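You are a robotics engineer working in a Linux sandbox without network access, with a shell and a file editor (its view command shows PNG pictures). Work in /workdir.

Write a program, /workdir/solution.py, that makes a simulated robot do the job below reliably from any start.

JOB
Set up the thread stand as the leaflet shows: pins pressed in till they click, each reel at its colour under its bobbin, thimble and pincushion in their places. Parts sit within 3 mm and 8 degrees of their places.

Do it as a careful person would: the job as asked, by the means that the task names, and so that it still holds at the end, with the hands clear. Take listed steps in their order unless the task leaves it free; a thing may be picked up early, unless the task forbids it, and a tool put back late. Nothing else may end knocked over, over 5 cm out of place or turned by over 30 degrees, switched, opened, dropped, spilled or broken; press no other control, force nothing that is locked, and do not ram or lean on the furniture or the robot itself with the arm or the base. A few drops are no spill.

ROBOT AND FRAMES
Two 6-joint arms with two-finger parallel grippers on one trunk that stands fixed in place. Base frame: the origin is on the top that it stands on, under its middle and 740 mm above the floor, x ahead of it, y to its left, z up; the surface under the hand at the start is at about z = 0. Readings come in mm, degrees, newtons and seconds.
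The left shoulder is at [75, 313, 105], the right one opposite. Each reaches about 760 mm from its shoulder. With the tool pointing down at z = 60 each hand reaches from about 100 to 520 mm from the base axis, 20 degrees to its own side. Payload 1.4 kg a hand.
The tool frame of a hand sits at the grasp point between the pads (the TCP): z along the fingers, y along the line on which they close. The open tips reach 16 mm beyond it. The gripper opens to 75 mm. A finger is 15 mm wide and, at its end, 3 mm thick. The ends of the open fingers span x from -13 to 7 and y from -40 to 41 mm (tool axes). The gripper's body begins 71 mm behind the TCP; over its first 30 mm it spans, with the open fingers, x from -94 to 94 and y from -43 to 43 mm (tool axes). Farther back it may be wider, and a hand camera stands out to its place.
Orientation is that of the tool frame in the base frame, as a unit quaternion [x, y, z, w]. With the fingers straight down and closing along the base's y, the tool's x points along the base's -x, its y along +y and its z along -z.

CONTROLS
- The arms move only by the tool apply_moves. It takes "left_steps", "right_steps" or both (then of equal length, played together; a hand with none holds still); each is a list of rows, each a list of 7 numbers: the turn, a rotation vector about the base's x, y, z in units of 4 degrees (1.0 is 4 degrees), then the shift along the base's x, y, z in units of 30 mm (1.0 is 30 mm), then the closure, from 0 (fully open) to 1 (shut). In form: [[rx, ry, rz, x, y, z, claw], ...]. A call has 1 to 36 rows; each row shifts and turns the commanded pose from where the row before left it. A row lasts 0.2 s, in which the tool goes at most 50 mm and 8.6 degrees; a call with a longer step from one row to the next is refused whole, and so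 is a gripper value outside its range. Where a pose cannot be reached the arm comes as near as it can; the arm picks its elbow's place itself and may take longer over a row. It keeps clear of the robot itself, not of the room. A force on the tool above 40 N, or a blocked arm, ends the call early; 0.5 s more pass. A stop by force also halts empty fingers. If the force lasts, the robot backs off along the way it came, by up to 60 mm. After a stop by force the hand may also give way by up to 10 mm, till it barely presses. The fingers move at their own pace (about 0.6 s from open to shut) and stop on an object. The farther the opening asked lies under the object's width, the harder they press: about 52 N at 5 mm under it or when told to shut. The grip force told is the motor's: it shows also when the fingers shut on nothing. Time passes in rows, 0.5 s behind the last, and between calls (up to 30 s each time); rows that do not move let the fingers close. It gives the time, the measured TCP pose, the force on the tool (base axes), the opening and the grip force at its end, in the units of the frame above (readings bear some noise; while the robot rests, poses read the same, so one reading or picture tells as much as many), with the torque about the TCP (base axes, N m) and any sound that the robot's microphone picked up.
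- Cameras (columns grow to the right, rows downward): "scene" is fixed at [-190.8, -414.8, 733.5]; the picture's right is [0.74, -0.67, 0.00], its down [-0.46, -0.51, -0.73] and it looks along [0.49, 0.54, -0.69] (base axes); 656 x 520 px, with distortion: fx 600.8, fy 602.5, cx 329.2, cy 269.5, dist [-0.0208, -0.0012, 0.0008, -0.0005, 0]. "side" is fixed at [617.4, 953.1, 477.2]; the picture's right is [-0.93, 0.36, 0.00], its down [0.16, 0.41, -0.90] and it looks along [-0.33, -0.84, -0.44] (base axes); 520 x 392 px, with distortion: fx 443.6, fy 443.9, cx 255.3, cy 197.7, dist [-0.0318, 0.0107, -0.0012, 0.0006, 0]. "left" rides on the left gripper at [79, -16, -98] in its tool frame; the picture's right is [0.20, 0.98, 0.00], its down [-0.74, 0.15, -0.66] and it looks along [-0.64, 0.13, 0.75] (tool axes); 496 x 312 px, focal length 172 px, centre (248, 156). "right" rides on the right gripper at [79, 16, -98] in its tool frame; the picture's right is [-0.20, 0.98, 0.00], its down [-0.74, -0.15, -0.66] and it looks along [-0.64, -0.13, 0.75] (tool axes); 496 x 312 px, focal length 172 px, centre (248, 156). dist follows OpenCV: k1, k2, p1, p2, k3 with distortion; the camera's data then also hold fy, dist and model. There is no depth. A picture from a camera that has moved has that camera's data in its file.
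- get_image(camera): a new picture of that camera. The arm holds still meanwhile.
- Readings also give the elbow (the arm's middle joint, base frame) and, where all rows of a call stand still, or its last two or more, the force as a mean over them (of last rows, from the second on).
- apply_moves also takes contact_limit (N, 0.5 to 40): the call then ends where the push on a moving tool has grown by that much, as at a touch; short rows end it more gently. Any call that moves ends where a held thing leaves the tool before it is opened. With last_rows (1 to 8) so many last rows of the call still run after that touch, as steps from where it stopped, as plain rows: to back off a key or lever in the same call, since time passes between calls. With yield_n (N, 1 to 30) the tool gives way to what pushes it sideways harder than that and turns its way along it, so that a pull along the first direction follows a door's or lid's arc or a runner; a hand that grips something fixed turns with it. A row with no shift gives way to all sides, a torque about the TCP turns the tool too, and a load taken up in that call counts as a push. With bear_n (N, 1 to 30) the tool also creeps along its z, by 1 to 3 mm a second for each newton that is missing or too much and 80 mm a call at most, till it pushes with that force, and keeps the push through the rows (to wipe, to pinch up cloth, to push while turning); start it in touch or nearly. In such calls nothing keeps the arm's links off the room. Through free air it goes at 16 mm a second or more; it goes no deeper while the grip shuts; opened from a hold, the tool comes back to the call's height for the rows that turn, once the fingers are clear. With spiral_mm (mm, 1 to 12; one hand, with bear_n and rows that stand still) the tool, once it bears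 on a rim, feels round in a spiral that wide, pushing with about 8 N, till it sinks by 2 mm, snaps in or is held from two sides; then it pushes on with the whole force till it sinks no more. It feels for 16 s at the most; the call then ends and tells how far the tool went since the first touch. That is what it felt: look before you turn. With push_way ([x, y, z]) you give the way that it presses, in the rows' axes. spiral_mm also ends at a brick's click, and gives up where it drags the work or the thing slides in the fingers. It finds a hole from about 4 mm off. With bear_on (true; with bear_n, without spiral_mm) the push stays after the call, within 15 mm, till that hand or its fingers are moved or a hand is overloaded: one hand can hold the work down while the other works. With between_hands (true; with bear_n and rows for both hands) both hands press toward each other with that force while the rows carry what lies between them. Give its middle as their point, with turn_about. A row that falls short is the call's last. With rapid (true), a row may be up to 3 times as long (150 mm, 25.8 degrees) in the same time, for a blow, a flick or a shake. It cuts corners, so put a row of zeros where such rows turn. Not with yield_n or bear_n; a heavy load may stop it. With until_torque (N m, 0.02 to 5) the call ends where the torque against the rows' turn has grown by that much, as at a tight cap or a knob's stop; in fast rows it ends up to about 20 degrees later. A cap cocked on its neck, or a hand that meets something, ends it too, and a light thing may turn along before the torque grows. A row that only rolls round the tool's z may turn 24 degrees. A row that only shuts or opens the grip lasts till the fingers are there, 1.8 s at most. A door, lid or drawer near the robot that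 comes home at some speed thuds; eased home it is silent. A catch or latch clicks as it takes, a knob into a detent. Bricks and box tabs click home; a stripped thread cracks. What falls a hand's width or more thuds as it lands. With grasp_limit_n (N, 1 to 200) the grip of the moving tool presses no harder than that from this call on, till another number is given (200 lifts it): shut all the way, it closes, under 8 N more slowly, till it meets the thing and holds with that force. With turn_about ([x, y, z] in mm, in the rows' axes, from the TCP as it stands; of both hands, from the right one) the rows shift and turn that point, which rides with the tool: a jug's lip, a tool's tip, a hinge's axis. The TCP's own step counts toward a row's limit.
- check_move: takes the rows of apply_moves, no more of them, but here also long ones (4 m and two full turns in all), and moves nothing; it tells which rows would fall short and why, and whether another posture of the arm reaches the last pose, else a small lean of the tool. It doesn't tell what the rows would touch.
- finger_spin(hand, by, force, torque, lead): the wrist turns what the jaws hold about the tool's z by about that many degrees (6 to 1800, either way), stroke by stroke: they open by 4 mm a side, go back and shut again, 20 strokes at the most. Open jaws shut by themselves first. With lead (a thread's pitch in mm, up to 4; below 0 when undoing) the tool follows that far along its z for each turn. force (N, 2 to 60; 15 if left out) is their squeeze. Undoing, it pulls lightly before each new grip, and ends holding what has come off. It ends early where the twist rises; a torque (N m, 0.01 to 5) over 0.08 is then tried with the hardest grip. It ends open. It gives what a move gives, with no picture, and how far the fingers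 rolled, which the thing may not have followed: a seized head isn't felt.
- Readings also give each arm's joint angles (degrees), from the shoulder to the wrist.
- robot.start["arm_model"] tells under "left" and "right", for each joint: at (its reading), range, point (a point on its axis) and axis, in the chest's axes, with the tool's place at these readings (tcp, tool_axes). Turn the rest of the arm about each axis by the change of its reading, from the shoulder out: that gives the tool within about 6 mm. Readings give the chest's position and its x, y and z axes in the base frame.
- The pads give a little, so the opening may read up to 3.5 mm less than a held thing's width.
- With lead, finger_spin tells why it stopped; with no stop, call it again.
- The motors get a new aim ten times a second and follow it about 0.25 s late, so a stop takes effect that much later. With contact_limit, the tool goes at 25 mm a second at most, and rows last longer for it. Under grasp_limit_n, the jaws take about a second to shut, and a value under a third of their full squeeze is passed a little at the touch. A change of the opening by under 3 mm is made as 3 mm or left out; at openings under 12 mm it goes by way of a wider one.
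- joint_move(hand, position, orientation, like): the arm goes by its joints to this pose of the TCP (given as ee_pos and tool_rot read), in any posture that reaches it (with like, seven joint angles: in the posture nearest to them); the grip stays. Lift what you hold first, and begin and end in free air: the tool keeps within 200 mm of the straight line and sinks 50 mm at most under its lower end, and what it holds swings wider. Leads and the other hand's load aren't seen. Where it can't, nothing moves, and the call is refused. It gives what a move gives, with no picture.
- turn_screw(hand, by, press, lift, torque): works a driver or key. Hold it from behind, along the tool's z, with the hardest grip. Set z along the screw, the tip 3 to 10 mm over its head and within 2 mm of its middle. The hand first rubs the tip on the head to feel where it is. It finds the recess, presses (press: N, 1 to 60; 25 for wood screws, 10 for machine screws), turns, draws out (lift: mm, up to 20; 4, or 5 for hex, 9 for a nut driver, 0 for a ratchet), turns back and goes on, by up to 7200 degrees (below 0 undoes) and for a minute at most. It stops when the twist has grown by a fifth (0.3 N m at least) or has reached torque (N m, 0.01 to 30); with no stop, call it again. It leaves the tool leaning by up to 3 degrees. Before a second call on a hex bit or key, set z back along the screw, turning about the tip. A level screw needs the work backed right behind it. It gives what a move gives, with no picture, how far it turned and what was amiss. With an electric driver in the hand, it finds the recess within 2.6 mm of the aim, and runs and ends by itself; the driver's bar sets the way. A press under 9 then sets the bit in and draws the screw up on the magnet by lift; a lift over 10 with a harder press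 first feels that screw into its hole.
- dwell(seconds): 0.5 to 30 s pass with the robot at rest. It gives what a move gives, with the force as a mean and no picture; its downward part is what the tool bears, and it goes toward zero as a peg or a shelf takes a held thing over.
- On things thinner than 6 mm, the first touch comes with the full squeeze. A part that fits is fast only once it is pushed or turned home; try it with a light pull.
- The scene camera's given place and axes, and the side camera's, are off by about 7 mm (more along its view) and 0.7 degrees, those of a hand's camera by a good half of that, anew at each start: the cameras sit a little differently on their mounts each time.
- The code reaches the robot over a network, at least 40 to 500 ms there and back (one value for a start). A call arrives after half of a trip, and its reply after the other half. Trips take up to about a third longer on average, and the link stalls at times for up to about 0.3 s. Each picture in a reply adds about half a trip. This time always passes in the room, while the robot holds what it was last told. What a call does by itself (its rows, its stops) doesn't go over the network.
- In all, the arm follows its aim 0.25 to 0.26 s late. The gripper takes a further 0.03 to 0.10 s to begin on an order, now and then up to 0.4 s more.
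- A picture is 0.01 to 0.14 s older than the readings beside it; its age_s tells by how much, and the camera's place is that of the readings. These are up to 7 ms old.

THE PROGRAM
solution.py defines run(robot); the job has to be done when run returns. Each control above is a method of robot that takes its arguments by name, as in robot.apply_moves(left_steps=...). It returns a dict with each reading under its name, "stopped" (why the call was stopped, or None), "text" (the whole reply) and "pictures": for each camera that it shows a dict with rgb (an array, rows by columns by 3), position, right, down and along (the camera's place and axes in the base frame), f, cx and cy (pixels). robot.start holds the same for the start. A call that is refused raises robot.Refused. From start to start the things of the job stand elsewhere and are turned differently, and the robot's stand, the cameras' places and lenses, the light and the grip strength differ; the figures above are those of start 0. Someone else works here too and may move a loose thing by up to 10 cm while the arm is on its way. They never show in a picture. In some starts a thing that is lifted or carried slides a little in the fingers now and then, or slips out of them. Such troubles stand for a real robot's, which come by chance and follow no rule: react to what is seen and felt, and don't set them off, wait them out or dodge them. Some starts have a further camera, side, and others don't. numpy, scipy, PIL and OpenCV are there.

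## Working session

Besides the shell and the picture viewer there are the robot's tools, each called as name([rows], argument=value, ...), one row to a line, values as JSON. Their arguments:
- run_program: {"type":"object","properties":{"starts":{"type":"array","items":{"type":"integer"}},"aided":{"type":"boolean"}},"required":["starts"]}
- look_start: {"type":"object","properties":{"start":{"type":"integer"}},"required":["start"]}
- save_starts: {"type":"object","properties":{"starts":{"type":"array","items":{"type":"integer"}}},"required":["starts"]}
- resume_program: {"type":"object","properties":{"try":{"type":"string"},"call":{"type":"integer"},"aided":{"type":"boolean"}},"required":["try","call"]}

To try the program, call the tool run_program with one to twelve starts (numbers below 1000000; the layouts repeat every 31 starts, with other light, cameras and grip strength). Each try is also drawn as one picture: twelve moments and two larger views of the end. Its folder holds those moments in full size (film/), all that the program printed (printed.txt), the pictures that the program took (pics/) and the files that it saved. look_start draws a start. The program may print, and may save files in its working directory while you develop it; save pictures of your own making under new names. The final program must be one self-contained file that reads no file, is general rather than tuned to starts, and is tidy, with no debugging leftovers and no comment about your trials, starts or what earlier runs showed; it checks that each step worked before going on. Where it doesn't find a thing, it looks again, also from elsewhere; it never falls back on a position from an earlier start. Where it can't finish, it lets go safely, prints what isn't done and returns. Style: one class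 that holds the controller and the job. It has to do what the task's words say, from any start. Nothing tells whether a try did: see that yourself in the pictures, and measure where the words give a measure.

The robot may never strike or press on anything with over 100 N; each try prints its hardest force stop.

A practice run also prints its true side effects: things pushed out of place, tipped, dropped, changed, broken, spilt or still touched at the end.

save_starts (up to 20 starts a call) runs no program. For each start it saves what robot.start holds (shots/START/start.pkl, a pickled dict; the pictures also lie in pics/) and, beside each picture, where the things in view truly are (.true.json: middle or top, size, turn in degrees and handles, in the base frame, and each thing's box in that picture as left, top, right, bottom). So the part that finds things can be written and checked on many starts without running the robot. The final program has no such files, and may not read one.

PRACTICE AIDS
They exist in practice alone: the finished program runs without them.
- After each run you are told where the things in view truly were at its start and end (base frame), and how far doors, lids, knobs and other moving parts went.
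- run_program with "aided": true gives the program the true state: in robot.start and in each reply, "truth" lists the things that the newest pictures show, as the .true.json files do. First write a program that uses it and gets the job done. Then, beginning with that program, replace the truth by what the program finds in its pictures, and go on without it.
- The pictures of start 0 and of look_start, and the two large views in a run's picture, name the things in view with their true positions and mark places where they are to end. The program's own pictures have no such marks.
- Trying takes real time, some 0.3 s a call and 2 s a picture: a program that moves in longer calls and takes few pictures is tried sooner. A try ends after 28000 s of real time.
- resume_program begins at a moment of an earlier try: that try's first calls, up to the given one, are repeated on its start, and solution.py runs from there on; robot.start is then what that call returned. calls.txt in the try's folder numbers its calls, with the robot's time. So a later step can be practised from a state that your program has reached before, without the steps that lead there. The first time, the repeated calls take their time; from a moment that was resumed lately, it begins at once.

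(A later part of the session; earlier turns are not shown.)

```bash
cd /workdir && wc -l src/*.py && cat src/0_head.py
```

```text
   317 src/0_head.py
   213 src/1_filter.py
   281 src/2_room.py
   444 src/3_vision.py
   144 src/4_motion.py
   320 src/5_job.py
   132 src/6_work.py
    38 src/dev.py
  1889 total
"""Sets up the thread stand: pins, reels, bobbins, pincushion and thimble.

One Kalman filter holds the errors of the arms and cameras and the places of all things. Every
picture corrects it, and every move is planned from it. Lengths are in mm, angles in radians.
"""
import itertools
import re
from types import SimpleNamespace as Record

import cv2
import numpy as np
from scipy.sparse.csgraph import dijkstra
from scipy.spatial.transform import Rotation

DEG = np.pi / 180
UP = np.array([0.0, 0.0, 1.0])

# The arms. Joint angles are counted so that the same chain serves both of them.
SIDES = {"left": 1, "right": -1}
LINKS = np.array([[20, 0, 105], [0, 0, 264], [245, 0, 60], [0, 0, -74], [0, 0, 0], [-44, 0, -166.25]])
AXES = (2, 1, 1, 1, 0, 2)
MASSES = np.array([1.2, 1.0, 0.4, 0.4, 0.7])
LIMITS = np.radians([[-148, -88, -88, -178, -88, -118], [148, 118, 85, -2, 88, 118]])
PLAY = np.radians([0.32, 0.62, 0.46, 0.38, 0.38, 0.45])
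JERK = np.radians([0.05, 0.1, 0.13, 0.18, 0.18, 0.18])
STIFFNESS = np.array([80, 80, 80, 10, 10, 10.0])
FOLDED = np.radians([0, -33, 20, -10, 0, 0])
DOWN = np.diag([-1.0, 1.0, -1.0])
FULL_GAP = 75.0

# An arm's share of the filter: joint offsets, sag, backlash, camera mount, what these leave over, and the
# shift of its base. Whatever the offsets are, the TCP is about where it reads when the arm is at home.
OFFSET, SAG, LASH, MOUNT, WOBBLE, BASE = slice(0, 6), slice(6, 10), 10, slice(11, 17), slice(17, 23), slice(23, 26)
ARM_MEAN = np.r_[np.zeros(6), np.radians([0.0, 0.1, 0.5, 1.5, -0.15]), np.zeros(12), 2, 0, 3]
ARM_SPREAD = np.r_[np.radians([0.7, 0.9, 1.1, 2.7, 2.2, 2.5, 0.25, 0.3, 0.8, 1.5, 0.08]), 3.5, 2.5, 3.7,
                   np.radians([0.4] * 3 + [0.08, 0.1, 0.1, 0.15, 0.15, 0.15]), 3, 3, 4]
HOME = np.radians([0, 26, -16, -9, 0, 0])

# Colour classes after white balance: range of hue and least saturation.
TABLE_COLOUR = np.array([200.0, 192.0, 168.0])
HUES = {"red": (-11, 18, 0.18), "yellow": (39.5, 64, 0.36), "green": (66, 175, 0.13), "blue": (185, 238, 0.16),
        "purple": (240, 305, 0.13), "pink": (-58, -5, 0.13), "wood": (20, 41, 0.38), "brass": (34, 62, 0.45)}
COLOURS = ("red", "yellow", "green", "blue", "purple", "pink")

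# Round things: convex parts from bottom to top, each a colour class and its (radius, height) rings.
SHAPES = {
    "reel": [("own", [(13.9, 3.2), (13.9, 39.7)]), ("white", [(15, 39.7), (15, 42)]), (None, [(4.2, 42)])],
    "bobbin": [("own", [(10.3, 0), (10.3, 12)]), ("own", [(10.55, 12)]), (None, [(3.8, 12)])],
    "pincushion": [("wood", [(20.7, 0), (20.7, 19.4)]), ("red", [(19.4, 19.4), (20.5, 24.9), (14.6, 33), (4, 36)]),
                   (None, [(3.6, 37.6)])],
    "thimble": [("dull", [(9.4, 0), (8.2, 18)]), ("steel", [(8.2, 18), (6, 21), (0.5, 22)])],
    "pin": [("brass", [(5.5, 14.5), (5.5, 15.2)]), ("brass", [(2.5, 15.2), (2.5, 74.2), (1.4, 77.8)])],
    "dot": [("own", [(5.4, 0)])],
    "hole": [("shade", [(3.2, 0)])],
    "mast": [("odd", [(49.7, 4.5), (49.7, 43)])],
}
BARE = {"pin": [("brass", [(2.2, 0), (2.5, 1), (2.5, 14.5)])], "reel": [("white", [(15, 0), (15, 2.3)])]}
SIZES = {"reel": (15, 42), "bobbin": (10.5, 12), "pincushion": (21, 37), "thimble": (9.5, 22),
         "pin": (3, 79), "dot": (5.4, 0), "hole": (3.2, 0), "mast": (49.7, 45)}

# How a thing is taken: its width between the pads, how far over its foot the fingers end when it stands,
# how far from its foot they take it when it lies, and how much higher they may end where room is short.
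GRIPS = {"pin": (5, 46, 50, 14), "reel": (29, 19, 27, 11), "bobbin": (21, 2.5, 6, 4), "pincushion": (41, 14, 14, 1),
         "thimble": (18, 5, 10, 5)}
ALIKE = ("reel", "bobbin")
GRIP_SLACK = np.array([0.8, 0.6, 0.8, DEG, 1.5 * DEG, DEG])
YAWS, TILTS = np.arange(0, 360, 7.5) * DEG, np.arange(-50, 66, 5) * DEG

# Where a hand looks around: bearing and distance from its shoulder, turn and tilt of the tool.
LOOKOUTS = [(-70, 200, 0, 10), (-50, 230, -85, 8), (-35, 230, 0, 10), (-25, 330, 0, 25), (-15, 240, 85, 8),
            (5, 230, 0, 10), (5, 230, -85, 8), (15, 320, 0, 25), (45, 230, 0, 10), (60, 230, 85, 8), (85, 230, 0, 10)]

# The directions in which a wall may stand.
BEARINGS = np.array([[np.cos(angle), np.sin(angle), 0] for angle in np.arange(-105, 106, 15) * DEG])

# Places in the frames of the stand and of the pins' holder.
HOLES = np.array([[x, y, z] for y, z in ((-33, 24), (41, 48)) for x in (-105, -40, 25)], float)
DOTS = HOLES + [0, -27, 0.5]
RECESS, PEG = np.array([97.0, 37.0, 38.0]), np.array([97.0, -37.0, 24.0])
SOCKETS = np.array([[x, y, 8] for y in (-25, 25) for x in (-50, 0, 50)], float)

# How a thing goes on: its foot's height over the surface when seated, how far over that it enters,
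# and how far off the middle it still finds its way.
FITS = {"pin": (-14, 14, 1.3), "reel": (1.5, 63.5, 2.2), "bobbin": (43.5, 21.5, 1.9), "pincushion": (0, 10, 1.4),
        "thimble": (0, 14, 2.2)}
LEAFLET_LEAN = 28 * DEG
MAST_LEAN = -0.33
DETOUR = 25.0


def require(condition, trouble):
    """Breaks off the step in hand unless a check holds."""
    if not condition:
        raise RuntimeError(trouble)


def turn(axis, angle):
    """Rotation matrices about one coordinate axis."""
    angle = np.asarray(angle, float)
    i, j = (axis + 1) % 3, (axis + 2) % 3
    matrix = np.zeros(angle.shape + (3, 3))
    matrix[..., axis, axis] = 1
    matrix[..., i, i] = matrix[..., j, j] = np.cos(angle)
    matrix[..., j, i], matrix[..., i, j] = np.sin(angle), -np.sin(angle)
    return matrix


def spin(vector):
    return Rotation.from_rotvec(vector).as_matrix()


def spin_of(matrix):
    return Rotation.from_matrix(matrix).as_rotvec()


def length(vectors):
    return np.linalg.norm(vectors, axis=-1)


def unit(vectors):
    return vectors / np.maximum(length(vectors), 1e-9)[..., None]


def uprighting(axis):
    """The shortest turns that set axes upright."""
    lean = np.cross(axis, UP)
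    return spin(unit(lean) * np.arctan2(length(lean), axis[..., 2])[..., None])


def across(axis):
    """Two unit vectors at right angles to an axis and to each other."""
    first = unit(np.cross(axis, np.eye(3)[np.argmin(np.abs(axis))]))
    return np.stack([first, np.cross(axis, first)])


def grid(*ranges):
    return np.stack(np.meshgrid(*ranges, indexing="ij"), -1).reshape(-1, len(ranges)).astype(float)


def span(low, high, step):
    return np.linspace(low, high, int(np.ceil(abs(high - low) / step)) + 1)


def attitude(yaw, tilt):
    """Tool axes with the camera looking toward yaw and the fingers leaning that way by tilt."""
    return turn(2, yaw) @ turn(1, -np.asarray(tilt)) @ DOWN


def backing(tools):
    """The ways in which tools back off along their fingers, for each mm that they rise."""
    return UP - tools[..., 2] * [1, 1, 0] / np.maximum(-tools[..., 2:, 2], length(tools[..., :2, 2])[..., None])


def shoulder(hand):
    return np.array([60.0, 300.0 * SIDES[hand], 0.0])


def other_than(hand):
    return next(name for name in SIDES if name != hand)


def chain(joints, base=0.0):
    """The places of the joints and of the TCP, the joints' axes, and the tool's axes."""
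    places, axes, frame = [base + np.zeros(joints.shape[:-1] + (3,))], [], np.eye(3)
    for j, axis in enumerate(AXES):
        frame = frame @ turn(axis, joints[..., j])
        axes.append(frame[..., axis])
        places.append(places[-1] + frame @ LINKS[j])
    return np.stack(places, -2), np.stack(axes, -2), frame @ DOWN


def forward(joints, base=0.0):
    places, _, tool = chain(joints, base)
    return places[..., 6, :], tool


def steps_between(postures):
    """The turns and shifts of the tool from each posture to the next."""
    places, tools = forward(np.array(postures))
    return spin_of(tools[1:] @ np.swapaxes(tools[:-1], 1, 2)), np.diff(places, axis=0)


def inverse(place, tool):
    """The joint angles for poses of the TCP, counted from the arm's base; NaN where the arm is too short."""
    frame = tool @ DOWN
    wrist = place - frame @ LINKS[5]
    swing = np.arctan2(wrist[..., 1], wrist[..., 0])
    rest = turn(2, -swing) @ frame
    pitch = np.arctan2(rest[..., 0, 2], rest[..., 2, 2])
    out = length(wrist[..., :2]) - LINKS[3, 2] * np.sin(pitch) - LINKS[0, 0]
    up = wrist[..., 2] - LINKS[3, 2] * np.cos(pitch) - LINKS[0, 2]
    reach, upper, fore = np.hypot(out, up), length(LINKS[1]), length(LINKS[2])
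    with np.errstate(invalid="ignore"):
        lift = np.arctan2(out, up) - np.arccos((reach ** 2 + upper ** 2 - fore ** 2) / (2 * reach * upper))
        elbow = np.arccos((reach ** 2 - upper ** 2 - fore ** 2) / (2 * upper * fore))
    elbow = elbow - np.arctan2(LINKS[2, 0], LINKS[2, 2])
    return np.stack([swing, lift, elbow, pitch - lift - elbow, np.arcsin(np.clip(-rest[..., 1, 2], -1, 1)),
                     np.arctan2(rest[..., 1, 0], rest[..., 1, 1])], -1)


def gravity(joints):
    """The torques, in N m, of the arm's own weight on its second to fifth joint."""
    places, axes, tool = chain(joints)
    centres = np.stack([places[..., 1:3, :].mean(-2), places[..., 2:4, :].mean(-2), places[..., 3, :],
                        places[..., 4, :], places[..., 5, :] + tool @ [10, 0, 70]], -2)
    levers = np.stack([MASSES[j:] @ (centres[..., j:, :] - places[..., j + 1, None, :]) for j in range(4)], -2)
    return (np.cross(levers, -0.00981 * UP) * axes[..., 1:5, :]).sum(-1)


def camera_mount(hand):
    """The nominal place and axes of a hand's camera in its tool frame."""
    side = SIDES[hand]
    along, right = unit(np.array([-0.6428, 0.1328 * side, 0.7545])), np.array([0.2029 * side, 0.9792, 0])
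    down = unit(np.cross(along, right))
    return np.array([78.5, -16.2 * side, -97.7]), np.stack([np.cross(down, along), down, along], 1)


def finger(gap, side):
    """Points on the faces of one finger, in the tool frame."""
    points = []
    for z in span(16, -62, 6):
        rear = np.interp(-z, [-16, 28, 45], [-13, -58, -95])
        inner, outer = 0.06 * max(-z, 0), np.interp(-z, [-16, 10, 50], [3, 7.5, 24.5])
        points += [grid(span(rear, 7, 7), [inner, outer], [z]), grid([rear, 7], span(inner, outer, 6)[1:-1], [z])]
    return (np.concatenate(points) + [0, gap / 2, 0]) * [1, side, 1]


def prism(x, y, top, radius=0.0, half=(0.0, 0.0), yaw=0.0, bottom=0.0, slope=0.0):
    """An upright solid on a rounded rectangle. Its top may slope along its own x."""
    return [x, y, yaw, half[0], half[1], radius, bottom, top, slope]


def body_solids(bases):
    """The robot's mast and the arms' bases."""
    solids = [prism(0, 0, 45, 50), prism(0, 0, 62, 45, bottom=45), prism(0, 0, 100, 34, bottom=62)]
    solids += [prism(MAST_LEAN * (z - 60), 0, z + 20, 23, bottom=z - 20) for z in range(120, 900, 40)]
    for x, y, _ in bases:
        solids += [prism(x, y, 5, half=(38, 100)), prism(x, y, 140, 41)]
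    return np.array(solids)


def skirts(bases):
    """The room that the arms' bases take up beyond what is seen of them."""
    return np.array([prism(x, y, top, radius, half) for x, y, _ in bases
                     for top, radius, half in ((18, 0, (38, 100)), (38, 14, (25, 66)), (58, 27, (12, 33)))])


def prism_distance(points, solid, flat=False):
    """The signed distance of points from prisms, or with flat from their footprints."""
    x, y, yaw, half_x, half_y, radius, bottom, top, slope = np.transpose(solid)
    dx, dy = points[..., 0] - x, points[..., 1] - y
    along, aside = dx * np.cos(yaw) + dy * np.sin(yaw), dy * np.cos(yaw) - dx * np.sin(yaw)
    a, b = np.abs(along) - half_x, np.abs(aside) - half_y
    level = np.hypot(np.maximum(a, 0), np.maximum(b, 0)) + np.minimum(np.maximum(a, b), 0) - radius
    if flat:
        return level
    over = np.maximum((points[..., 2] - top - slope * along) / np.hypot(1, slope), bottom - points[..., 2])
    return np.where((level > 0) & (over > 0) & (slope == 0), np.hypot(level, over), np.maximum(level, over))


def prism_corners(solid):
    x, y, yaw, half_x, half_y, radius, bottom, top, slope = solid
    angles = (np.arange(16) + 0.5) * np.pi / 8
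    rim = np.c_[np.cos(angles), np.sin(angles)]
    rim = rim * radius + np.sign(rim) * [half_x, half_y]
    rim = np.linspace(rim, np.roll(rim, 1, 0), 5)[1:].reshape(-1, 2)
    corners = np.r_[np.c_[rim, np.full(len(rim), bottom)], np.c_[rim, top + slope * rim[:, 0]]]
    return corners @ turn(2, yaw).T + [x, y, 0]


def project(view, points):
    """The pixels of points; NaN for those far outside the field of view."""
    local = (points - view.place) @ view.axes
    with np.errstate(invalid="ignore"):
        flat = local[..., :2] / np.where(local[..., 2:] > 0.25 * length(local)[..., None], local[..., 2:], np.nan)
    return (flat * distortion(view, flat) + skew(view, flat)) * view.focal + view.centre


def distortion(view, flat):
    square = np.minimum((flat ** 2).sum(-1, keepdims=True), 1.0)
    return 1 + view.lens[0] * square + view.lens[1] * square ** 2


def skew(view, flat):
    pull = view.lens[[3, 2]]
    return 2 * flat * (flat @ pull)[..., None] + pull * (flat ** 2).sum(-1, keepdims=True)


def ray(view, pixels):
    """The directions in which pixels look, scaled to unit depth."""
    seen = flat = (np.asarray(pixels, float) - view.centre) / view.focal
    for _ in range(3):
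        flat = (seen - skew(view, flat)) / distortion(view, flat)
    return np.concatenate([flat, np.ones(flat.shape[:-1] + (1,))], -1) @ view.axes.T


def at_height(view, pixels, height):
    """Where the rays of pixels meet a level plane."""
    way = ray(view, pixels)
    return view.place + way * ((height - view.place[2]) / np.minimum(way[..., 2], -1e-3))[..., None]


def sample(image, pixels):
    """Bilinear samples of an image on a two-dimensional array of pixels; zero outside."""
    return cv2.remap(image, np.nan_to_num(pixels, nan=-9).astype(np.float32), None, cv2.INTER_LINEAR)


def paint(mask, pixels, value=1, margin=0):
    """Fills the convex hull of pixels."""
    pixels = pixels[np.isfinite(pixels[:, 0])]
    if len(pixels) > 2:
        hull = np.round(cv2.convexHull(pixels.astype(np.float32)) * 16).astype(np.int32)
        cv2.fillConvexPoly(mask, hull, value, shift=4)
        if margin:
            cv2.polylines(mask, [hull], True, value, 2 * margin, shift=4)
    return mask
```

```bash
cd /workdir && cat src/2_room.py
```

```text
    # ---------------------------------------------------------------- the room

    def solids(self, leave_out=()):
        """What stands on the table, as prisms, with the frame or thing that each belongs to."""
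        found = [(None, solid) for solid in body_solids(map(self.base, SIDES))]

        def block(frame, middle, top, half, **more):
            if frame.known:
                x, y, _ = self.in_frame(frame, np.array([*middle, 0]))
                found.append((frame, prism(x, y, top, half=half, yaw=self.state[frame.slot][2], **more)))

        block(self.stand, (0, 0), 24, (135, 73.5))
        block(self.stand, (0, 36.5), 48, (135, 37), bottom=24)
        block(self.stand, PEG[:2], 38, (0, 0), radius=5.5, bottom=24)
        block(self.holder, (0, 0), 20, (75, 45))
        block(self.leaflet, (72, 0), 139, (72, 213), slope=1 / np.tan(LEAFLET_LEAN))
        block(self.leaflet, (190, 0), 139, (46, 213), slope=-3.0)
        for thing in self.parts:
            if thing.frame.known and not thing.hand and thing not in leave_out:
                foot, axis = self.pose_of(thing)
                x, y, z = foot + axis * thing.height / 2
                rise = abs(axis[2]) * thing.height / 2 + length(axis[:2]) * thing.radius
                half = length(axis[:2]) * thing.height / 2
                found.append((thing, prism(x, y, z + rise, thing.radius, (max(half - thing.radius / 2, 0), 0),
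                                           np.arctan2(axis[1], axis[0]), z - rise)))
        return [owner for owner, _ in found], np.array([solid for _, solid in found])

    def widen(self, place, radius):
        """Takes it that no wall comes nearer to a place than a radius."""
        self.bounds = np.maximum(self.bounds, BEARINGS @ place + radius)

    def from_walls(self, balls):
        return (self.bounds - balls[..., :3] @ BEARINGS.T - balls[..., 3:]).min((-1, -2))

    def parking(self, hand):
        """The folded posture that is swung as far to the arm's own side as there is room for."""
        postures = FOLDED + np.outer([75, 60, 45, 30, 15, 0], [SIDES[hand] * DEG, 0, 0, 0, 0, 0])
        return postures[np.argmax(np.r_[self.from_walls(self.arm_balls(postures[:-1], shoulder(hand))) > 10, True])]

    @staticmethod
    def arm_balls(joints, base):
        """Balls (x, y, z, radius) that cover an arm's links from the shoulder on; the last is for the hand."""
        places, _, tool = chain(joints, base)
        balls = [(places[..., 1, :] + (places[..., 2, :] - places[..., 1, :]) * s, r)
                 for s, r in zip(span(0, 1, 1 / 6), (49, 41, 33, 34, 36, 52, 68))]
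        balls += [(places[..., 2, :] + (places[..., 3, :] - places[..., 2, :]) * s, 48) for s in span(0.2, 1, 0.2)]
        balls += [(places[..., 6, :] + tool @ [-44, 0, z], r) for z, r in ((-205, 44), (-166, 44), (-120, 34))]
        balls += [(places[..., 6, :] + tool @ [-20, 0, -55], 105)]
        return np.stack([np.concatenate([p, np.full(p.shape[:-1] + (1,), r)], -1) for p, r in balls], -2)

    @staticmethod
    def hand_parts(hand, gap):
        """Points on the two fingers, the gripper's body and its camera, in the tool frame."""
        body = np.r_[grid(span(-92, 2, 8), span(-48, 48, 8), [-62]), grid([-92, 2], span(-48, 48, 8), [-75, -88]),
                     grid(span(-92, 2, 8), [-48, 48], [-75, -88])]
        eye, axes = camera_mount(hand)
        camera = np.r_[eye + grid(span(-12, 12, 6), span(-12, 12, 6), [-4, -26]) @ axes.T,
                       grid(span(0, 72, 8), [-10 * SIDES[hand]], [-112])]
        return [finger(gap, 1), finger(gap, -1), body, camera]

    @staticmethod
    def from_solids(points, balls, solids):
        """How far the points of a hand and the balls of its forearm, in several postures, are from solids."""
        links, tops = balls[:, 5:-1], solids[:, 7] + np.abs(solids[:, 8]) * solids[:, 3]
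        tall = solids[tops > (links[..., 2] - links[..., 3]).min() - 40]
        least = (prism_distance(links[..., None, :3], tall) - links[..., 3:]).min((1, 2), initial=50)
        low, high = points.min(1) - 35, points.max(1) + 35
        for solid, top in zip(solids, tops):
            extent = np.hypot(solid[3], solid[4]) + solid[5]
            close = ((low[:, :2] < solid[:2] + extent) & (high[:, :2] > solid[:2] - extent)).all(1)
            close &= (low[:, 2] < top) & (high[:, 2] > solid[6])
            if close.any():
                least[close] = np.minimum(least[close], prism_distance(points[close], solid).min(1))
        return least

    @staticmethod
    def from_arms(points, balls, far):
        """How far a hand is from its own upper arm, and hand and arm from the balls of the other arm."""
        least = (length(balls[:, 3:-1, None, :3] - far[:, :3]) - balls[:, 3:-1, None, 3] - far[:, 3]).min((1, 2))
        for ball in [*np.swapaxes(balls[:, :5], 0, 1), *np.broadcast_to(far[:, None], (len(far), len(balls), 4))]:
            close = length(ball[:, :3] - balls[:, -1, :3]) < 170 + ball[:, 3]
            apart = length(points[close, ::2] - ball[close, None, :3]).min(1) - ball[close, 3]
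            least[close] = np.minimum(least[close], apart)
        return least

    def clearance(self, hand, joints, gap, floor=None, load=None, leave_out=()):
        """How far an arm, in each of several postures, stays from the table, the things and the robot.

        The fingertips may come close to a floor; the other arm counts as parked when one is given. The robot
        guards itself by its motors' readings, so the postures that these tell have to be clear of it as well.
        """
        def placed(postures, base, parts, step):
            place, tool = forward(postures, base)
            points = place[:, None] + np.concatenate(parts)[::step] @ np.swapaxes(tool, 1, 2)
            return points, self.arm_balls(postures, base)

        parts, other = self.hand_parts(hand, gap), other_than(hand)
        far = self.true_joints(other) if floor is None else self.parking(other)
        if load:
            rings = grid(span(0, load.height, 6), np.arange(8) * np.pi / 4)
            parts.append(load.foot + rings[:, :1] * load.axis
                         + load.radius * np.c_[np.cos(rings[:, 1]), np.sin(rings[:, 1])] @ across(load.axis))
        points, balls = placed(self.motor_joints(hand, joints), shoulder(hand), parts[:4], 3)
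        far_balls, bases = self.arm_balls(self.motor_joints(other, far), shoulder(other)), [*map(shoulder, SIDES)]
        guarded = np.minimum(self.from_solids(points, balls, np.r_[body_solids(bases), skirts(bases)]),
                             self.from_arms(points, balls, far_balls))
        points, balls = placed(joints, self.base(hand), parts, 2 if floor is None else 1)
        if floor is not None:
            tips = points[:, :2 * len(parts[0]), 2]
            tips[(tips > floor + 1) & (tips < floor + 10)] = floor + 10
        return np.min([0.6 * guarded + 2, points[..., 2].min(1) - min(floor or 0, 0), self.from_walls(balls),
                       self.from_solids(points, balls, self.solids(leave_out)[1]),
                       self.from_arms(points, balls, self.arm_balls(far, self.base(other)))], 0)

    def leeway(self, hand, joints):
        """How far postures are from the ends of the joints, a straight elbow and a wrist over the shoulder."""
        valid = np.isfinite(joints).all(-1)
        joints = np.nan_to_num(joints)
        motors = self.motor_joints(hand, joints) + self.arms[hand].bias
        margin = np.minimum(np.minimum(motors - LIMITS[0], LIMITS[1] - motors).min(-1), motors[..., 2] + 62 * DEG)
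        wrist = chain(motors)[0][..., 4, :2]
        out = wrist[..., 0] * np.cos(motors[..., 0]) + wrist[..., 1] * np.sin(motors[..., 0])
        return np.where(valid & (out > 70), margin, -1.0)

    # ---------------------------------------------------------------- plans

    def route(self, hand, goal, margin=16):
        """The postures of a short way to a goal posture that keeps clear of everything, or None."""
        arm, start = self.arms[hand], self.true_joints(hand)
        gap = arm.gap if arm.load else max(arm.gap, arm.opening)
        ends = np.array([start, goal])
        (end_places, end_tools), tight = forward(ends), self.clearance(hand, ends, gap, load=arm.load)
        bars = np.minimum(12 * DEG, 0.6 * length(self.motor_joints(hand, ends)[:, None] - arm.barred).min(0))

        def free(joints):
            away = length(forward(joints)[0][:, None] - end_places)
            needed = np.minimum(margin, (tight - 1.5 + 0.15 * away).min(1))
            barred = length(self.motor_joints(hand, joints)[:, None] - arm.barred) < bars
            return ((self.clearance(hand, joints, gap, load=arm.load) >= needed) & ~barred.any(1)
                    & (self.leeway(hand, joints) > min(DEG, self.leeway(hand, ends).min() - DEG)))

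        steps = np.abs(goal - start).max() / (1.5 * DEG)
        if free(np.linspace(start, goal, int(steps) + 3)).all():
            return ends
        lifts = np.zeros((11, 6))
        lifts[:, 1:4] = np.radians([[-6, 0, 0], [-12, 0, 0], [-20, 0, 0], [-30, 0, 0], [0, -10, 0], [0, -22, 0],
                                    [-14, 10, 0], [-28, 18, 0], [-42, 22, 0], [8, -20, 8], [0, -12, -14]])
        shares = self.random.uniform(-0.15, 1.15, (90, 6))
        spread = start + shares * (goal - start)
        spread[:, 0] += self.random.normal(0, 12 * DEG, 90)
        spread[:, 1:4] = self.random.uniform(np.radians([-45, -35, -40]), np.radians([15, 25, -7]), (90, 3))
        asides = inverse(end_places + grid([-45, 0, 45], [-45, 0, 45], [25])[:, None], end_tools).reshape(-1, 6)
        nodes = np.r_[start + lifts, goal + lifts, asides[np.isfinite(asides).all(1)], spread]
        nodes = np.r_[ends, nodes[free(nodes)]]
        costs = length((nodes[:, None] - nodes) * [1, 1.2, 1.2, 0.7, 0.6, 0.4]) + 0.15
        costs[0, 1] = costs[1, 0] = 0
        checked = set()
        for _ in range(250):
            before = dijkstra(costs, indices=0, return_predecessors=True)[1]
            if before[1] < 0:
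                break
            way = [1]
            while way[0]:
                way.insert(0, before[way[0]])
            for a, b in zip(way, way[1:]):
                if (a, b) not in checked:
                    steps = np.abs(nodes[b] - nodes[a]).max() / (1.5 * DEG)
                    if not free(np.linspace(nodes[a], nodes[b], int(steps) + 3)).all():
                        costs[a, b] = costs[b, a] = 0
                        break
                    checked.add((a, b))
            else:
                return nodes[way]
        return None

    @staticmethod
    def floor_under(thing, foot, axis):
        return foot[2] + min(axis[2] * thing.height, 0) - thing.radius * length(axis[:2])

    def holds(self, thing, foot, axis, higher):
        """The ways to take a thing: the tool's axes by hold and yaw, and its foot and axis in the tool frame."""
        if axis[2] > 0.7:
            tilts, height, below = TILTS, GRIPS[thing.kind][1] + higher, foot
            tools = attitude(YAWS, tilts[:, None])
        else:
            tilts, height = np.tile(TILTS, 2), max(thing.radius - 9, 1.6) + min(higher, thing.radius / 3)
            below = (foot + axis * GRIPS[thing.kind][2]) * [1, 1, 0] + self.floor_under(thing, foot, axis) * UP
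            tools = attitude(np.arctan2(axis[1], axis[0]) + np.repeat([0, np.pi], len(TILTS)), tilts)[:, None]
        up = tools[:, 0, 2]
        pad = np.c_[-3 + 6 * np.clip(tilts / (40 * DEG), -1, 1), np.zeros_like(tilts), np.full(len(tilts), 11)]
        lowest = np.minimum(up @ [7, 0, 16], up @ [-13, 0, 16])
        feet = pad - up * (height + (pad * up).sum(1) - lowest)[:, None] + (foot - below) @ tools[:, 0]
        return tools, feet, axis @ tools[:, 0]

    @staticmethod
    def foot_first(thing, foot, axis):
        """Of a held thing whose ends are alike, counts the end that points out of the fingers as its foot."""
        flip = (axis[..., 2:] > 0) & (thing.kind in ALIKE)
        return foot + flip * axis * thing.height, np.where(flip, -axis, axis)

    def stances(self, hand, thing, tools, feet, foot, floor, rise, gap):
        """The cost of each hold and yaw for having a thing's foot at a place, and for lifting it off."""
        places = foot - (tools @ feet[:, None, :, None])[..., 0]
        low, high = self.posture(hand, places, tools), self.posture(hand, places + rise, tools)
        leeway = np.minimum(self.leeway(hand, low), self.leeway(hand, high))
        good, cost = leeway > 2.5 * DEG, np.full(leeway.shape, np.inf)
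        if good.any():
            beneath = [part for part in self.parts if part.done and length((self.pose_of(part)[0] - foot)[:2]) < 5]
            batches = np.array_split(np.r_[low[good], high[good]], good.sum() // 100 + 1)
            clear = np.concatenate([self.clearance(hand, joints, gap, floor, leave_out=[thing, *beneath])
                                    for joints in batches]).reshape(2, -1).min(0)
            cost[good] = (np.where(clear > 1.5, np.maximum(10 - clear, 0) ** 2 / 6, np.inf)
                          + np.maximum(7 - leeway[good] / DEG, 0) ** 2 / 12
                          + (low[good, 4] / (45 * DEG)) ** 2 + (low[good, 5] / (110 * DEG)) ** 2
                          + (np.maximum(-low[good, 2] - 30 * DEG, 0) / (25 * DEG)) ** 2)
        for used, tool, place in thing.tried:
            if used == hand and length(place - foot) < 15:
                cost += 8 * np.exp(-((tools - tool) ** 2).sum((-1, -2)) / 0.3)
        return cost

    def seatings(self, hand, thing, feet, ups, seat):
        """The costs and tool axes, by hold and yaw, for seating a thing with a direction of the tool upward."""
        tools, foot = turn(2, YAWS) @ (uprighting(ups @ DOWN) @ DOWN)[:, None], self.in_frame(seat.frame, seat.point)
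        return self.stances(hand, thing, tools, feet, foot, foot[2] if seat.entry else 0, seat.rise * UP,
                            GRIPS[thing.kind][0] + 12), tools

    def plans(self, thing, foot, axis, seat):
        """The ways of taking a thing to a seat, if need be by way of the table, the best first.

        Where room is short, the hand may also come in along its fingers, and take the thing higher up.
        """
        options = []
        for extra, slant, higher in ((0, False, 0), (1, True, 0), (3, True, GRIPS[thing.kind][3])):
            if any(option.cost < extra + 1 for option in options):
                break
            tools, feet, axes = self.holds(thing, foot, axis, higher)
            ways = backing(tools) if slant and thing.frame is thing.own else np.broadcast_to(UP, tools.shape[:-1])
            held_feet, held_axes = self.foot_first(thing, feet, axes)
            awkward = np.minimum(((np.arctan2(-held_axes[:, 0], -held_axes[:, 2]) - 10 * DEG) / (25 * DEG)) ** 2, 20)
            for hand in SIDES:
                cost = self.stances(hand, thing, tools, feet, foot, self.floor_under(thing, foot, axis),
                                    self.lift(thing, axis) * ways, self.opening_for(thing))
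                usable = np.isfinite(cost).any(1)
                if usable.any():
                    give = self.seatings(hand, thing, held_feet[usable], held_axes[usable], seat)[0].min(1)
                    detour = np.inf if thing.kind == "pin" and axis[2] > 0.7 else DETOUR
                    cost[usable] += (extra + np.minimum(give, detour) + awkward[usable])[:, None]
                options += [Record(cost=cost[i, j], thing=thing, hand=hand, tool=tools[i, j], hold=feet[i],
                                   way=ways[i, j]) for i, j in np.argwhere(np.isfinite(cost))]
        return sorted(options, key=lambda option: option.cost)

    @staticmethod
    def varied(options, count):
        """The best of some options one after the other, each unlike those before it."""
        costs, tools = np.array([option.cost for option in options]), np.array([option.tool for option in options])
        for _ in range(min(count, len(options))):
            best = costs.argmin()
            yield options[best]
            same = [option.hand == options[best].hand and option.thing is options[best].thing for option in options]
            costs += 5 * np.exp(-((tools - tools[best]) ** 2).sum((1, 2)) / 0.1) * same
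            costs[best] = np.inf

    @staticmethod
    def opening_for(thing):
        return GRIPS[thing.kind][0] + 16

    @staticmethod
    def lift(thing, axis):
        """How far over its grip the hand stays while it travels."""
        return max(thing.height + 12, 52) - GRIPS[thing.kind][1] if axis[2] > 0.7 else 45

    def free_spots(self, hand, goal):
        """Clear places on the table in easy reach of a hand, well apart, those near a goal first."""
        spots, chosen = grid(span(130, 430, 25), span(-420, 420, 25), [0]), []
        room = prism_distance(spots[:, None], self.solids()[1], flat=True).min(1)
        room = np.minimum(room, (self.bounds - spots @ BEARINGS.T).min(1) - 100)
        cost = (length(spots - goal) + 2 * np.abs(length(spots - shoulder(hand)) - 300) - 4 * np.minimum(room, 90))
        for spot in spots[room > 40][np.argsort(cost[room > 40])]:
            if len(chosen) < 10 and all(length(spot - other) > 70 for other in chosen):
                chosen.append(spot)
        return chosen
```

```bash
cd /workdir && cat src/4_motion.py src/6_work.py src/dev.py
```

```text
    # ---------------------------------------------------------------- moves

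    def commands_for(self, hand, path, push):
        """The motors' commands that lead through true postures, allowing for the joints' errors, droop and play.

        A push (N) for each posture leads the motors on so far that the tool presses straight down with it.
        """
        arm, path = self.arms[hand], np.asarray(path)
        places, axes, _ = chain(path)
        levers = np.cross(axes, places[:, 6:] - places[:, :6])[..., 2] / 1000
        motors = self.motor_joints(hand, path) - np.reshape(push, (-1, 1)) * levers / STIFFNESS
        commands, reached, way = [arm.command], arm.joints.copy(), np.zeros(6)
        for target in motors:
            moving = np.abs(target - reached) > 0.07 * DEG
            way, reached = np.where(moving, np.sign(target - reached), way), np.where(moving, target, reached)
            lead = np.where(moving, PLAY * way, np.clip(commands[-1] - target - arm.bias, -PLAY, PLAY))
            commands.append(np.clip(target + arm.bias + lead, LIMITS[0] + 0.5 * DEG, LIMITS[1] - 0.5 * DEG))
        turns, shifts = steps_between(commands)
        counts = np.maximum(length(turns) / (7.5 * DEG), length(shifts) / 44).astype(int) + 2
        return np.concatenate([np.linspace(a, b, n)[1:] for a, b, n in zip(commands, commands[1:], counts)]), way

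    def rows_for(self, hand, commands):
        arm = self.arms[hand]
        turns, shifts = steps_between([arm.command, *commands])
        return np.c_[turns / (4 * DEG), shifts / 30, np.full(len(shifts), 1 - arm.opening / FULL_GAP)].tolist()

    def drive(self, hand, path, touching=False, push=0.0):
        """Leads an arm through true postures, one a row."""
        arm = self.arms[hand]
        commands, way = self.commands_for(hand, path, push)
        for batch in np.split(commands, range(36, len(commands), 36)):
            arm.in_step = False
            self.take_readings(self.robot.apply_moves(**{f"{hand}_steps": self.rows_for(hand, batch)}))
            require(not self.reply["stopped"], f"the {hand} arm was stopped")
            require(self.barred_row(hand, batch, self.reply["text"]) is None, f"the {hand} arm fell short")
            arm.command, arm.in_step = batch[-1], True
            require(not arm.load or self.has(hand, arm.load), "it left the fingers")
        if not touching:
            arm.bias = arm.bias + 0.5 * np.abs(way) * np.clip(arm.command - arm.joints - PLAY * way - arm.bias,
                                                              -1.5 * DEG, 1.5 * DEG)

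    def barred_row(self, hand, commands, answer):
        """The row that the robot does not let an arm reach, if any. Its posture is avoided for a while."""
        found = re.search(r"(?:fall short|as the arm can): rows? (\d+)", answer)
        if not found:
            return None
        row = min(int(found[1]), len(commands)) - 1
        self.arms[hand].barred = np.r_[self.arms[hand].barred[-30:], [commands[row]]]
        return row

    def has(self, hand, thing):
        return self.arms[hand].gap > 0.4 * GRIPS[thing.kind][0]

    def get_in_step(self, hand):
        """Tells the arm where it is as an absolute pose, so that its commanded pose is known again."""
        arm = self.arms[hand]
        if not arm.in_step:
            arm.command = arm.joints
            command = np.clip(arm.joints + arm.bias, LIMITS[0] + DEG, LIMITS[1] - DEG)
            place, tool = forward(command, shoulder(hand))
            self.take_readings(self.robot.joint_move(hand=hand, position=place.tolist(),
                                                     orientation=Rotation.from_matrix(tool).as_quat().tolist()))
            arm.command, arm.in_step = command, True

    def path_to(self, hand, goal, beyond=()):
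        """A clear path to a posture, or None. The robot has to allow it, and also some postures beyond it."""
        if not np.isfinite([goal, *beyond]).all():
            return None
        for margin in (16, 16, 16, 9, 9, 4):
            way, path = self.route(hand, goal, margin), []
            if way is None:
                continue
            for a, b in zip(way, way[1:]):
                places = forward(np.linspace(a, b, 9))[0]
                count = max(length(np.diff(places, axis=0)).sum() / 26, np.abs(b - a).sum() / (5 * DEG))
                shares = np.linspace(0, 1, int(count) + 5)[1:]
                path += list(a + (shares - 0.45 * np.sin(2 * np.pi * shares) / (2 * np.pi))[:, None] * (b - a))
            commands = self.commands_for(hand, [*path, *beyond], 0)[0]
            commands = commands[::-(len(commands) // 36 + 1)][::-1]
            answer = self.robot.check_move(**{f"{hand}_steps": self.rows_for(hand, commands)})["text"]
            row = self.barred_row(hand, commands, answer)
            if row is None:
                return path
            self.note("barred", hand, row, len(commands), answer[answer.find("(row"):][:80])
            if row >= len(commands) - 2 - len(beyond):
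                break
        return None

    def travel(self, hand, goal):
        """Takes an arm through free air to a posture."""
        path = self.path_to(hand, goal)
        require(path, f"the {hand} arm finds no clear way")
        self.drive(hand, path)

    def glide(self, hand, place, tool, pace=5.0, touching=False):
        """Moves the TCP along a straight line, by pace a row."""
        start, axes = self.tool_pose(hand)
        twist = spin_of(tool @ axes.T)
        shares = np.linspace(0, 1, int(max(length(place - start) / pace, length(twist) / (2 * DEG))) + 2)[1:, None]
        path = self.posture(hand, start + shares * (place - start), spin(shares * twist) @ axes)
        require(np.isfinite(path).all(), "it is out of reach")
        self.drive(hand, path, touching)

    def trim(self, hand, point, place, tool, tolerance):
        """Brings a point of the tool to where a pose would put it, by moving as few joints as will do."""
        goal = place + tool @ point
        for attempt in range(7):
            joints = self.true_joints(hand)
            places, axes, now = chain(joints, self.base(hand))
            here = places[6] + now @ point
            weights = np.array([1, 1, 0.5, 25, 25, 6])
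            miss = np.r_[goal - here, spin_of(tool @ now.T)] * weights
            if length(miss) < tolerance or attempt == 6 or miss[2] < 0 and self.reply[f"{hand}_ft_force"][2] > 3.5:
                break
            slope = np.r_[np.cross(axes, here - places[:6]).T, axes.T] * weights[:, None]
            options = []
            for used in itertools.product((0, 1), repeat=6):
                step = np.linalg.lstsq(np.r_[slope * used, 8 * np.eye(6)], np.r_[miss, np.zeros(6)], rcond=None)[0]
                step[np.abs(step) < 0.08 * DEG] = 0
                jerk = ((slope * JERK * (step != 0)) ** 2).sum()
                options.append((length(miss - slope @ step) ** 2 + 0.5 * jerk, step))
            step = min(options, key=lambda option: option[0])[1]
            if not step.any():
                break
            self.drive(hand, [joints + step] * 2)

    def set_gap(self, hand, gap):
        arm = self.arms[hand]
        arm.opening = float(np.clip(gap, 0, FULL_GAP))
        rows = [[0] * 6 + [1 - arm.opening / FULL_GAP]] * 3
        self.take_readings(self.robot.apply_moves(**{f"{hand}_steps": rows}))

    def look(self, name, sought=None):
        """Takes a picture and learns from it."""
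        view = self.view_of(name, self.robot.get_image(camera=name)["pictures"][name])
        arm = self.arms.get(name)
        if arm and arm.tips_seen < 3 and arm.gap > 60 and not arm.load:
            self.calibrate_camera(view)
            self.mask_arms(view)
        if arm and arm.load:
            self.see_load(view, arm.load)
        self.see(view, sought)
        return view


    # ---------------------------------------------------------------- the job

    def seat_at(self, choices, surface, base=None):
        """A place on the stand for one of some things. It may rest on what another seat holds."""
        kind = choices[0].kind
        height, entry, play = FITS[kind]
        return Record(choices=choices, base=base, thing=None, trouble="what it goes on is missing", frame=self.stand,
                      point=surface + height * UP, entry=entry, play=play, upright=True,
                      rise=max(entry + 16, SIZES[kind][1] + 9 - GRIPS[kind][1]))

    @staticmethod
    def filled(seat):
        return seat.thing is not None and seat.thing.done

    def attempt(self, step, *arguments):
        """Runs a step. If it breaks off, brings the hands into a safe state and gives the trouble."""
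        try:
            return step(*arguments)
        except (RuntimeError, self.robot.Refused) as trouble:
            self.note("TROUBLE", str(trouble)[:200], self.reply["stopped"], self.heard)
            self.loosen(self.stand, 2, 0.5 * DEG)
            for hand in SIDES:
                try:
                    self.recover(hand)
                except (RuntimeError, self.robot.Refused) as more:
                    self.note("MORE", str(more)[:200])
            return str(trouble)

    def recover(self, hand):
        """Takes stock of what a hand holds and raises it clear."""
        arm = self.arms[hand]
        self.get_in_step(hand)
        if arm.load and not self.has(hand, arm.load):
            self.lose(arm.load)
            arm.load = None
            self.take_readings(self.robot.dwell(seconds=3))
        if not arm.load and arm.opening == 0:
            self.set_gap(hand, arm.gap + 16)
        place, tool = self.tool_pose(hand)
        options = []
        for way in (UP, backing(tool)):
            places = place + span(0, 90, 10)[:, None] * way
            joints = self.posture(hand, places, tool)
            count = max(np.cumprod(self.leeway(hand, joints) > 0).sum(), 1)
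            clear = np.minimum(self.clearance(hand, joints[:count], arm.gap, load=arm.load), 14).round()
            best = clear.argmax()
            options.append((clear[best] + 3 * (clear[:best + 1].min() - clear[0]), places[best]))
        goal = max(options, key=lambda option: option[0])[1]
        if goal[2] > place[2]:
            self.glide(hand, goal, tool, touching=True)

    def find(self, thing):
        """Searches for a thing: first where it was, then all over the table."""
        if not (thing.fallen or thing.frame.known) or self.look_for([thing]):
            self.look_around(thing)
        if not thing.frame.known or thing.misses:
            self.lose(thing)
            require(False, "it is not to be seen")

    def fetch(self, choices, seat):
        """Picks up whichever of some things is handiest, by a hold that suits the seat."""
        if any(thing.frame is self.holder and thing.misses > 1 for thing in choices):
            self.find_again(self.holder)
        choices = [thing for thing in choices if thing.frame.known and thing.misses < 2] or choices[:1]
        if not choices[0].frame.known or choices[0].misses > 1:
            self.find(choices[0])
        if choices[0].kind != "pin" and choices[0].axis[2] > 0.7 and length(self.offset(choices[0], seat)[:2]) < 6:
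            self.leave_seated(choices[0], seat)
            self.confirm(choices)
            return
        plans = []
        for thing in choices:
            plans += self.plans(thing, *self.pose_of(thing), seat)
            if any(plan.cost < 1 for plan in plans):
                break
        plan = next(filter(self.approach, self.varied(plans, 40)), None)
        if not plan:
            self.look_for(choices[:1])
            require(False, "no hand can take it")
        self.note("plan", plan.thing.name, plan.cost, plan.hand, plan.tool[:, 2], plan.way, *self.pose_of(plan.thing))
        self.take(plan)

    def advance(self, seat):
        """Brings a thing to a seat, or a step nearer to it. A grip that has failed twice is made anew."""
        if not self.held():
            self.fetch([thing for thing in seat.choices if not thing.done], seat)
        for thing in self.held():
            tool = self.stance_at(thing, seat)
            if tool is None or thing.grip.tries > 1 and thing.kind != "pin":
                self.set_aside(thing, seat)
            else:
                self.put(thing, seat, tool)

    def held(self):
        return [arm.load for arm in self.arms.values() if arm.load]

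    def fill(self, seat):
        """Works on a seat until it is filled or the tries are used up. Ends with empty hands if it can."""
        for _ in range(6):
            if not self.filled(seat):
                seat.trouble = self.attempt(self.advance, seat) or "it did not get to its seat"
        for _ in range(3):
            for thing in self.held():
                self.attempt(self.set_aside, thing, seat)

    def work(self):
        """Does the job in the leaflet's order, and prints what could not be done."""
        pins = [self.seat_at(self.pins, hole) for hole in HOLES]
        reels = [self.seat_at([reel], *rest) for reel, *rest in zip(self.reels, HOLES, pins)]
        bobbins = [self.seat_at([bobbin], *rest) for bobbin, *rest in zip(self.bobbins, HOLES, reels)]
        others = [self.seat_at([self.cushion], RECESS), self.seat_at([self.thimble], PEG)]
        self.survey()
        for _ in range(2):
            for seat in pins * 2 + reels * 2 + bobbins * 2 + others * 2:
                if not self.held() and (seat.base is None or self.filled(seat.base)):
                    self.fill(seat)
            seated = [thing for thing in self.parts if thing.done and thing.kind not in ("pin", "reel")]
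            if seated and not self.attempt(self.confirm, seated) and all(thing.done for thing in seated):
                break
        for hand in SIDES:
            self.attempt(self.park, hand)
        for seat in pins + reels + bobbins + others:
            if not self.filled(seat):
                print(f"Not done: {seat.choices[0].name if len(seat.choices) == 1 else 'a pin'}: {seat.trouble}")

    def note(self, *words):
        pass


def run(robot):
    ThreadStandJob(robot).work()


import pickle, time, traceback, os
np.set_printoptions(precision=2, suppress=True, linewidth=200)
class Spy:
    def __init__(s, robot): s.r, s.n, s.start, s.Refused, s.truth, s.log = robot, 0, robot.start, robot.Refused, None, []
    def __getattr__(s, name):
        def call(**k):
            s.n += 1
            t = time.time(); r = getattr(s.r, name)(**k); r['real'] = time.time() - t
            if name == 'get_image' and r.get('truth'): s.truth = r['truth']
            s.log.append((s.n, name, k, {a: b for a, b in r.items() if a != 'pictures'}))
            return r
        return call
class Dev(ThreadStandJob):
    def __init__(s, robot):
        s.out = open('notes.txt', 'w'); s.snaps = open('snaps.pkl', 'wb'); s.t0 = time.time()
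        super().__init__(Spy(robot))
    def note(s, *w):
        f = lambda a: '%.2f' % a if isinstance(a, float) else '(' + ' '.join(map(f, a)) + ')' if isinstance(a, tuple) else str(a)
        print('#%d' % s.robot.n, *map(f, w), file=s.out, flush=True)
    def dump(s): return {k: v for k, v in s.__dict__.items() if k not in ('robot', 'out', 'snaps', 'reply')}
    def view_of(s, name, picture):
        pickle.dump((s.robot.n, name, {k: v for k, v in picture.items() if k != 'rgb'}, s.dump(), s.robot.truth), s.snaps)
        return super().view_of(name, picture)
    def restore(s, path, call):
        with open(path, 'rb') as f:
            while True:
                n, _, _, d, _ = pickle.load(f)
                if n == call: break
        s.__dict__.update(d); s.robot.n = n; s.t0 = time.time()
    def go(s):
        try: s.main()
        except Exception: print(traceback.format_exc()[-900:])
        s.note('real', time.time() - s.t0, 'cpu', time.process_time(), 'MB', __import__('resource').getrusage(0).ru_maxrss // 1000)
        pickle.dump((s.robot.log, s.dump()), open('log.pkl', 'wb')); s.snaps.close()
    def main(s): s.work()
def run(robot): Dev(robot).go()
```

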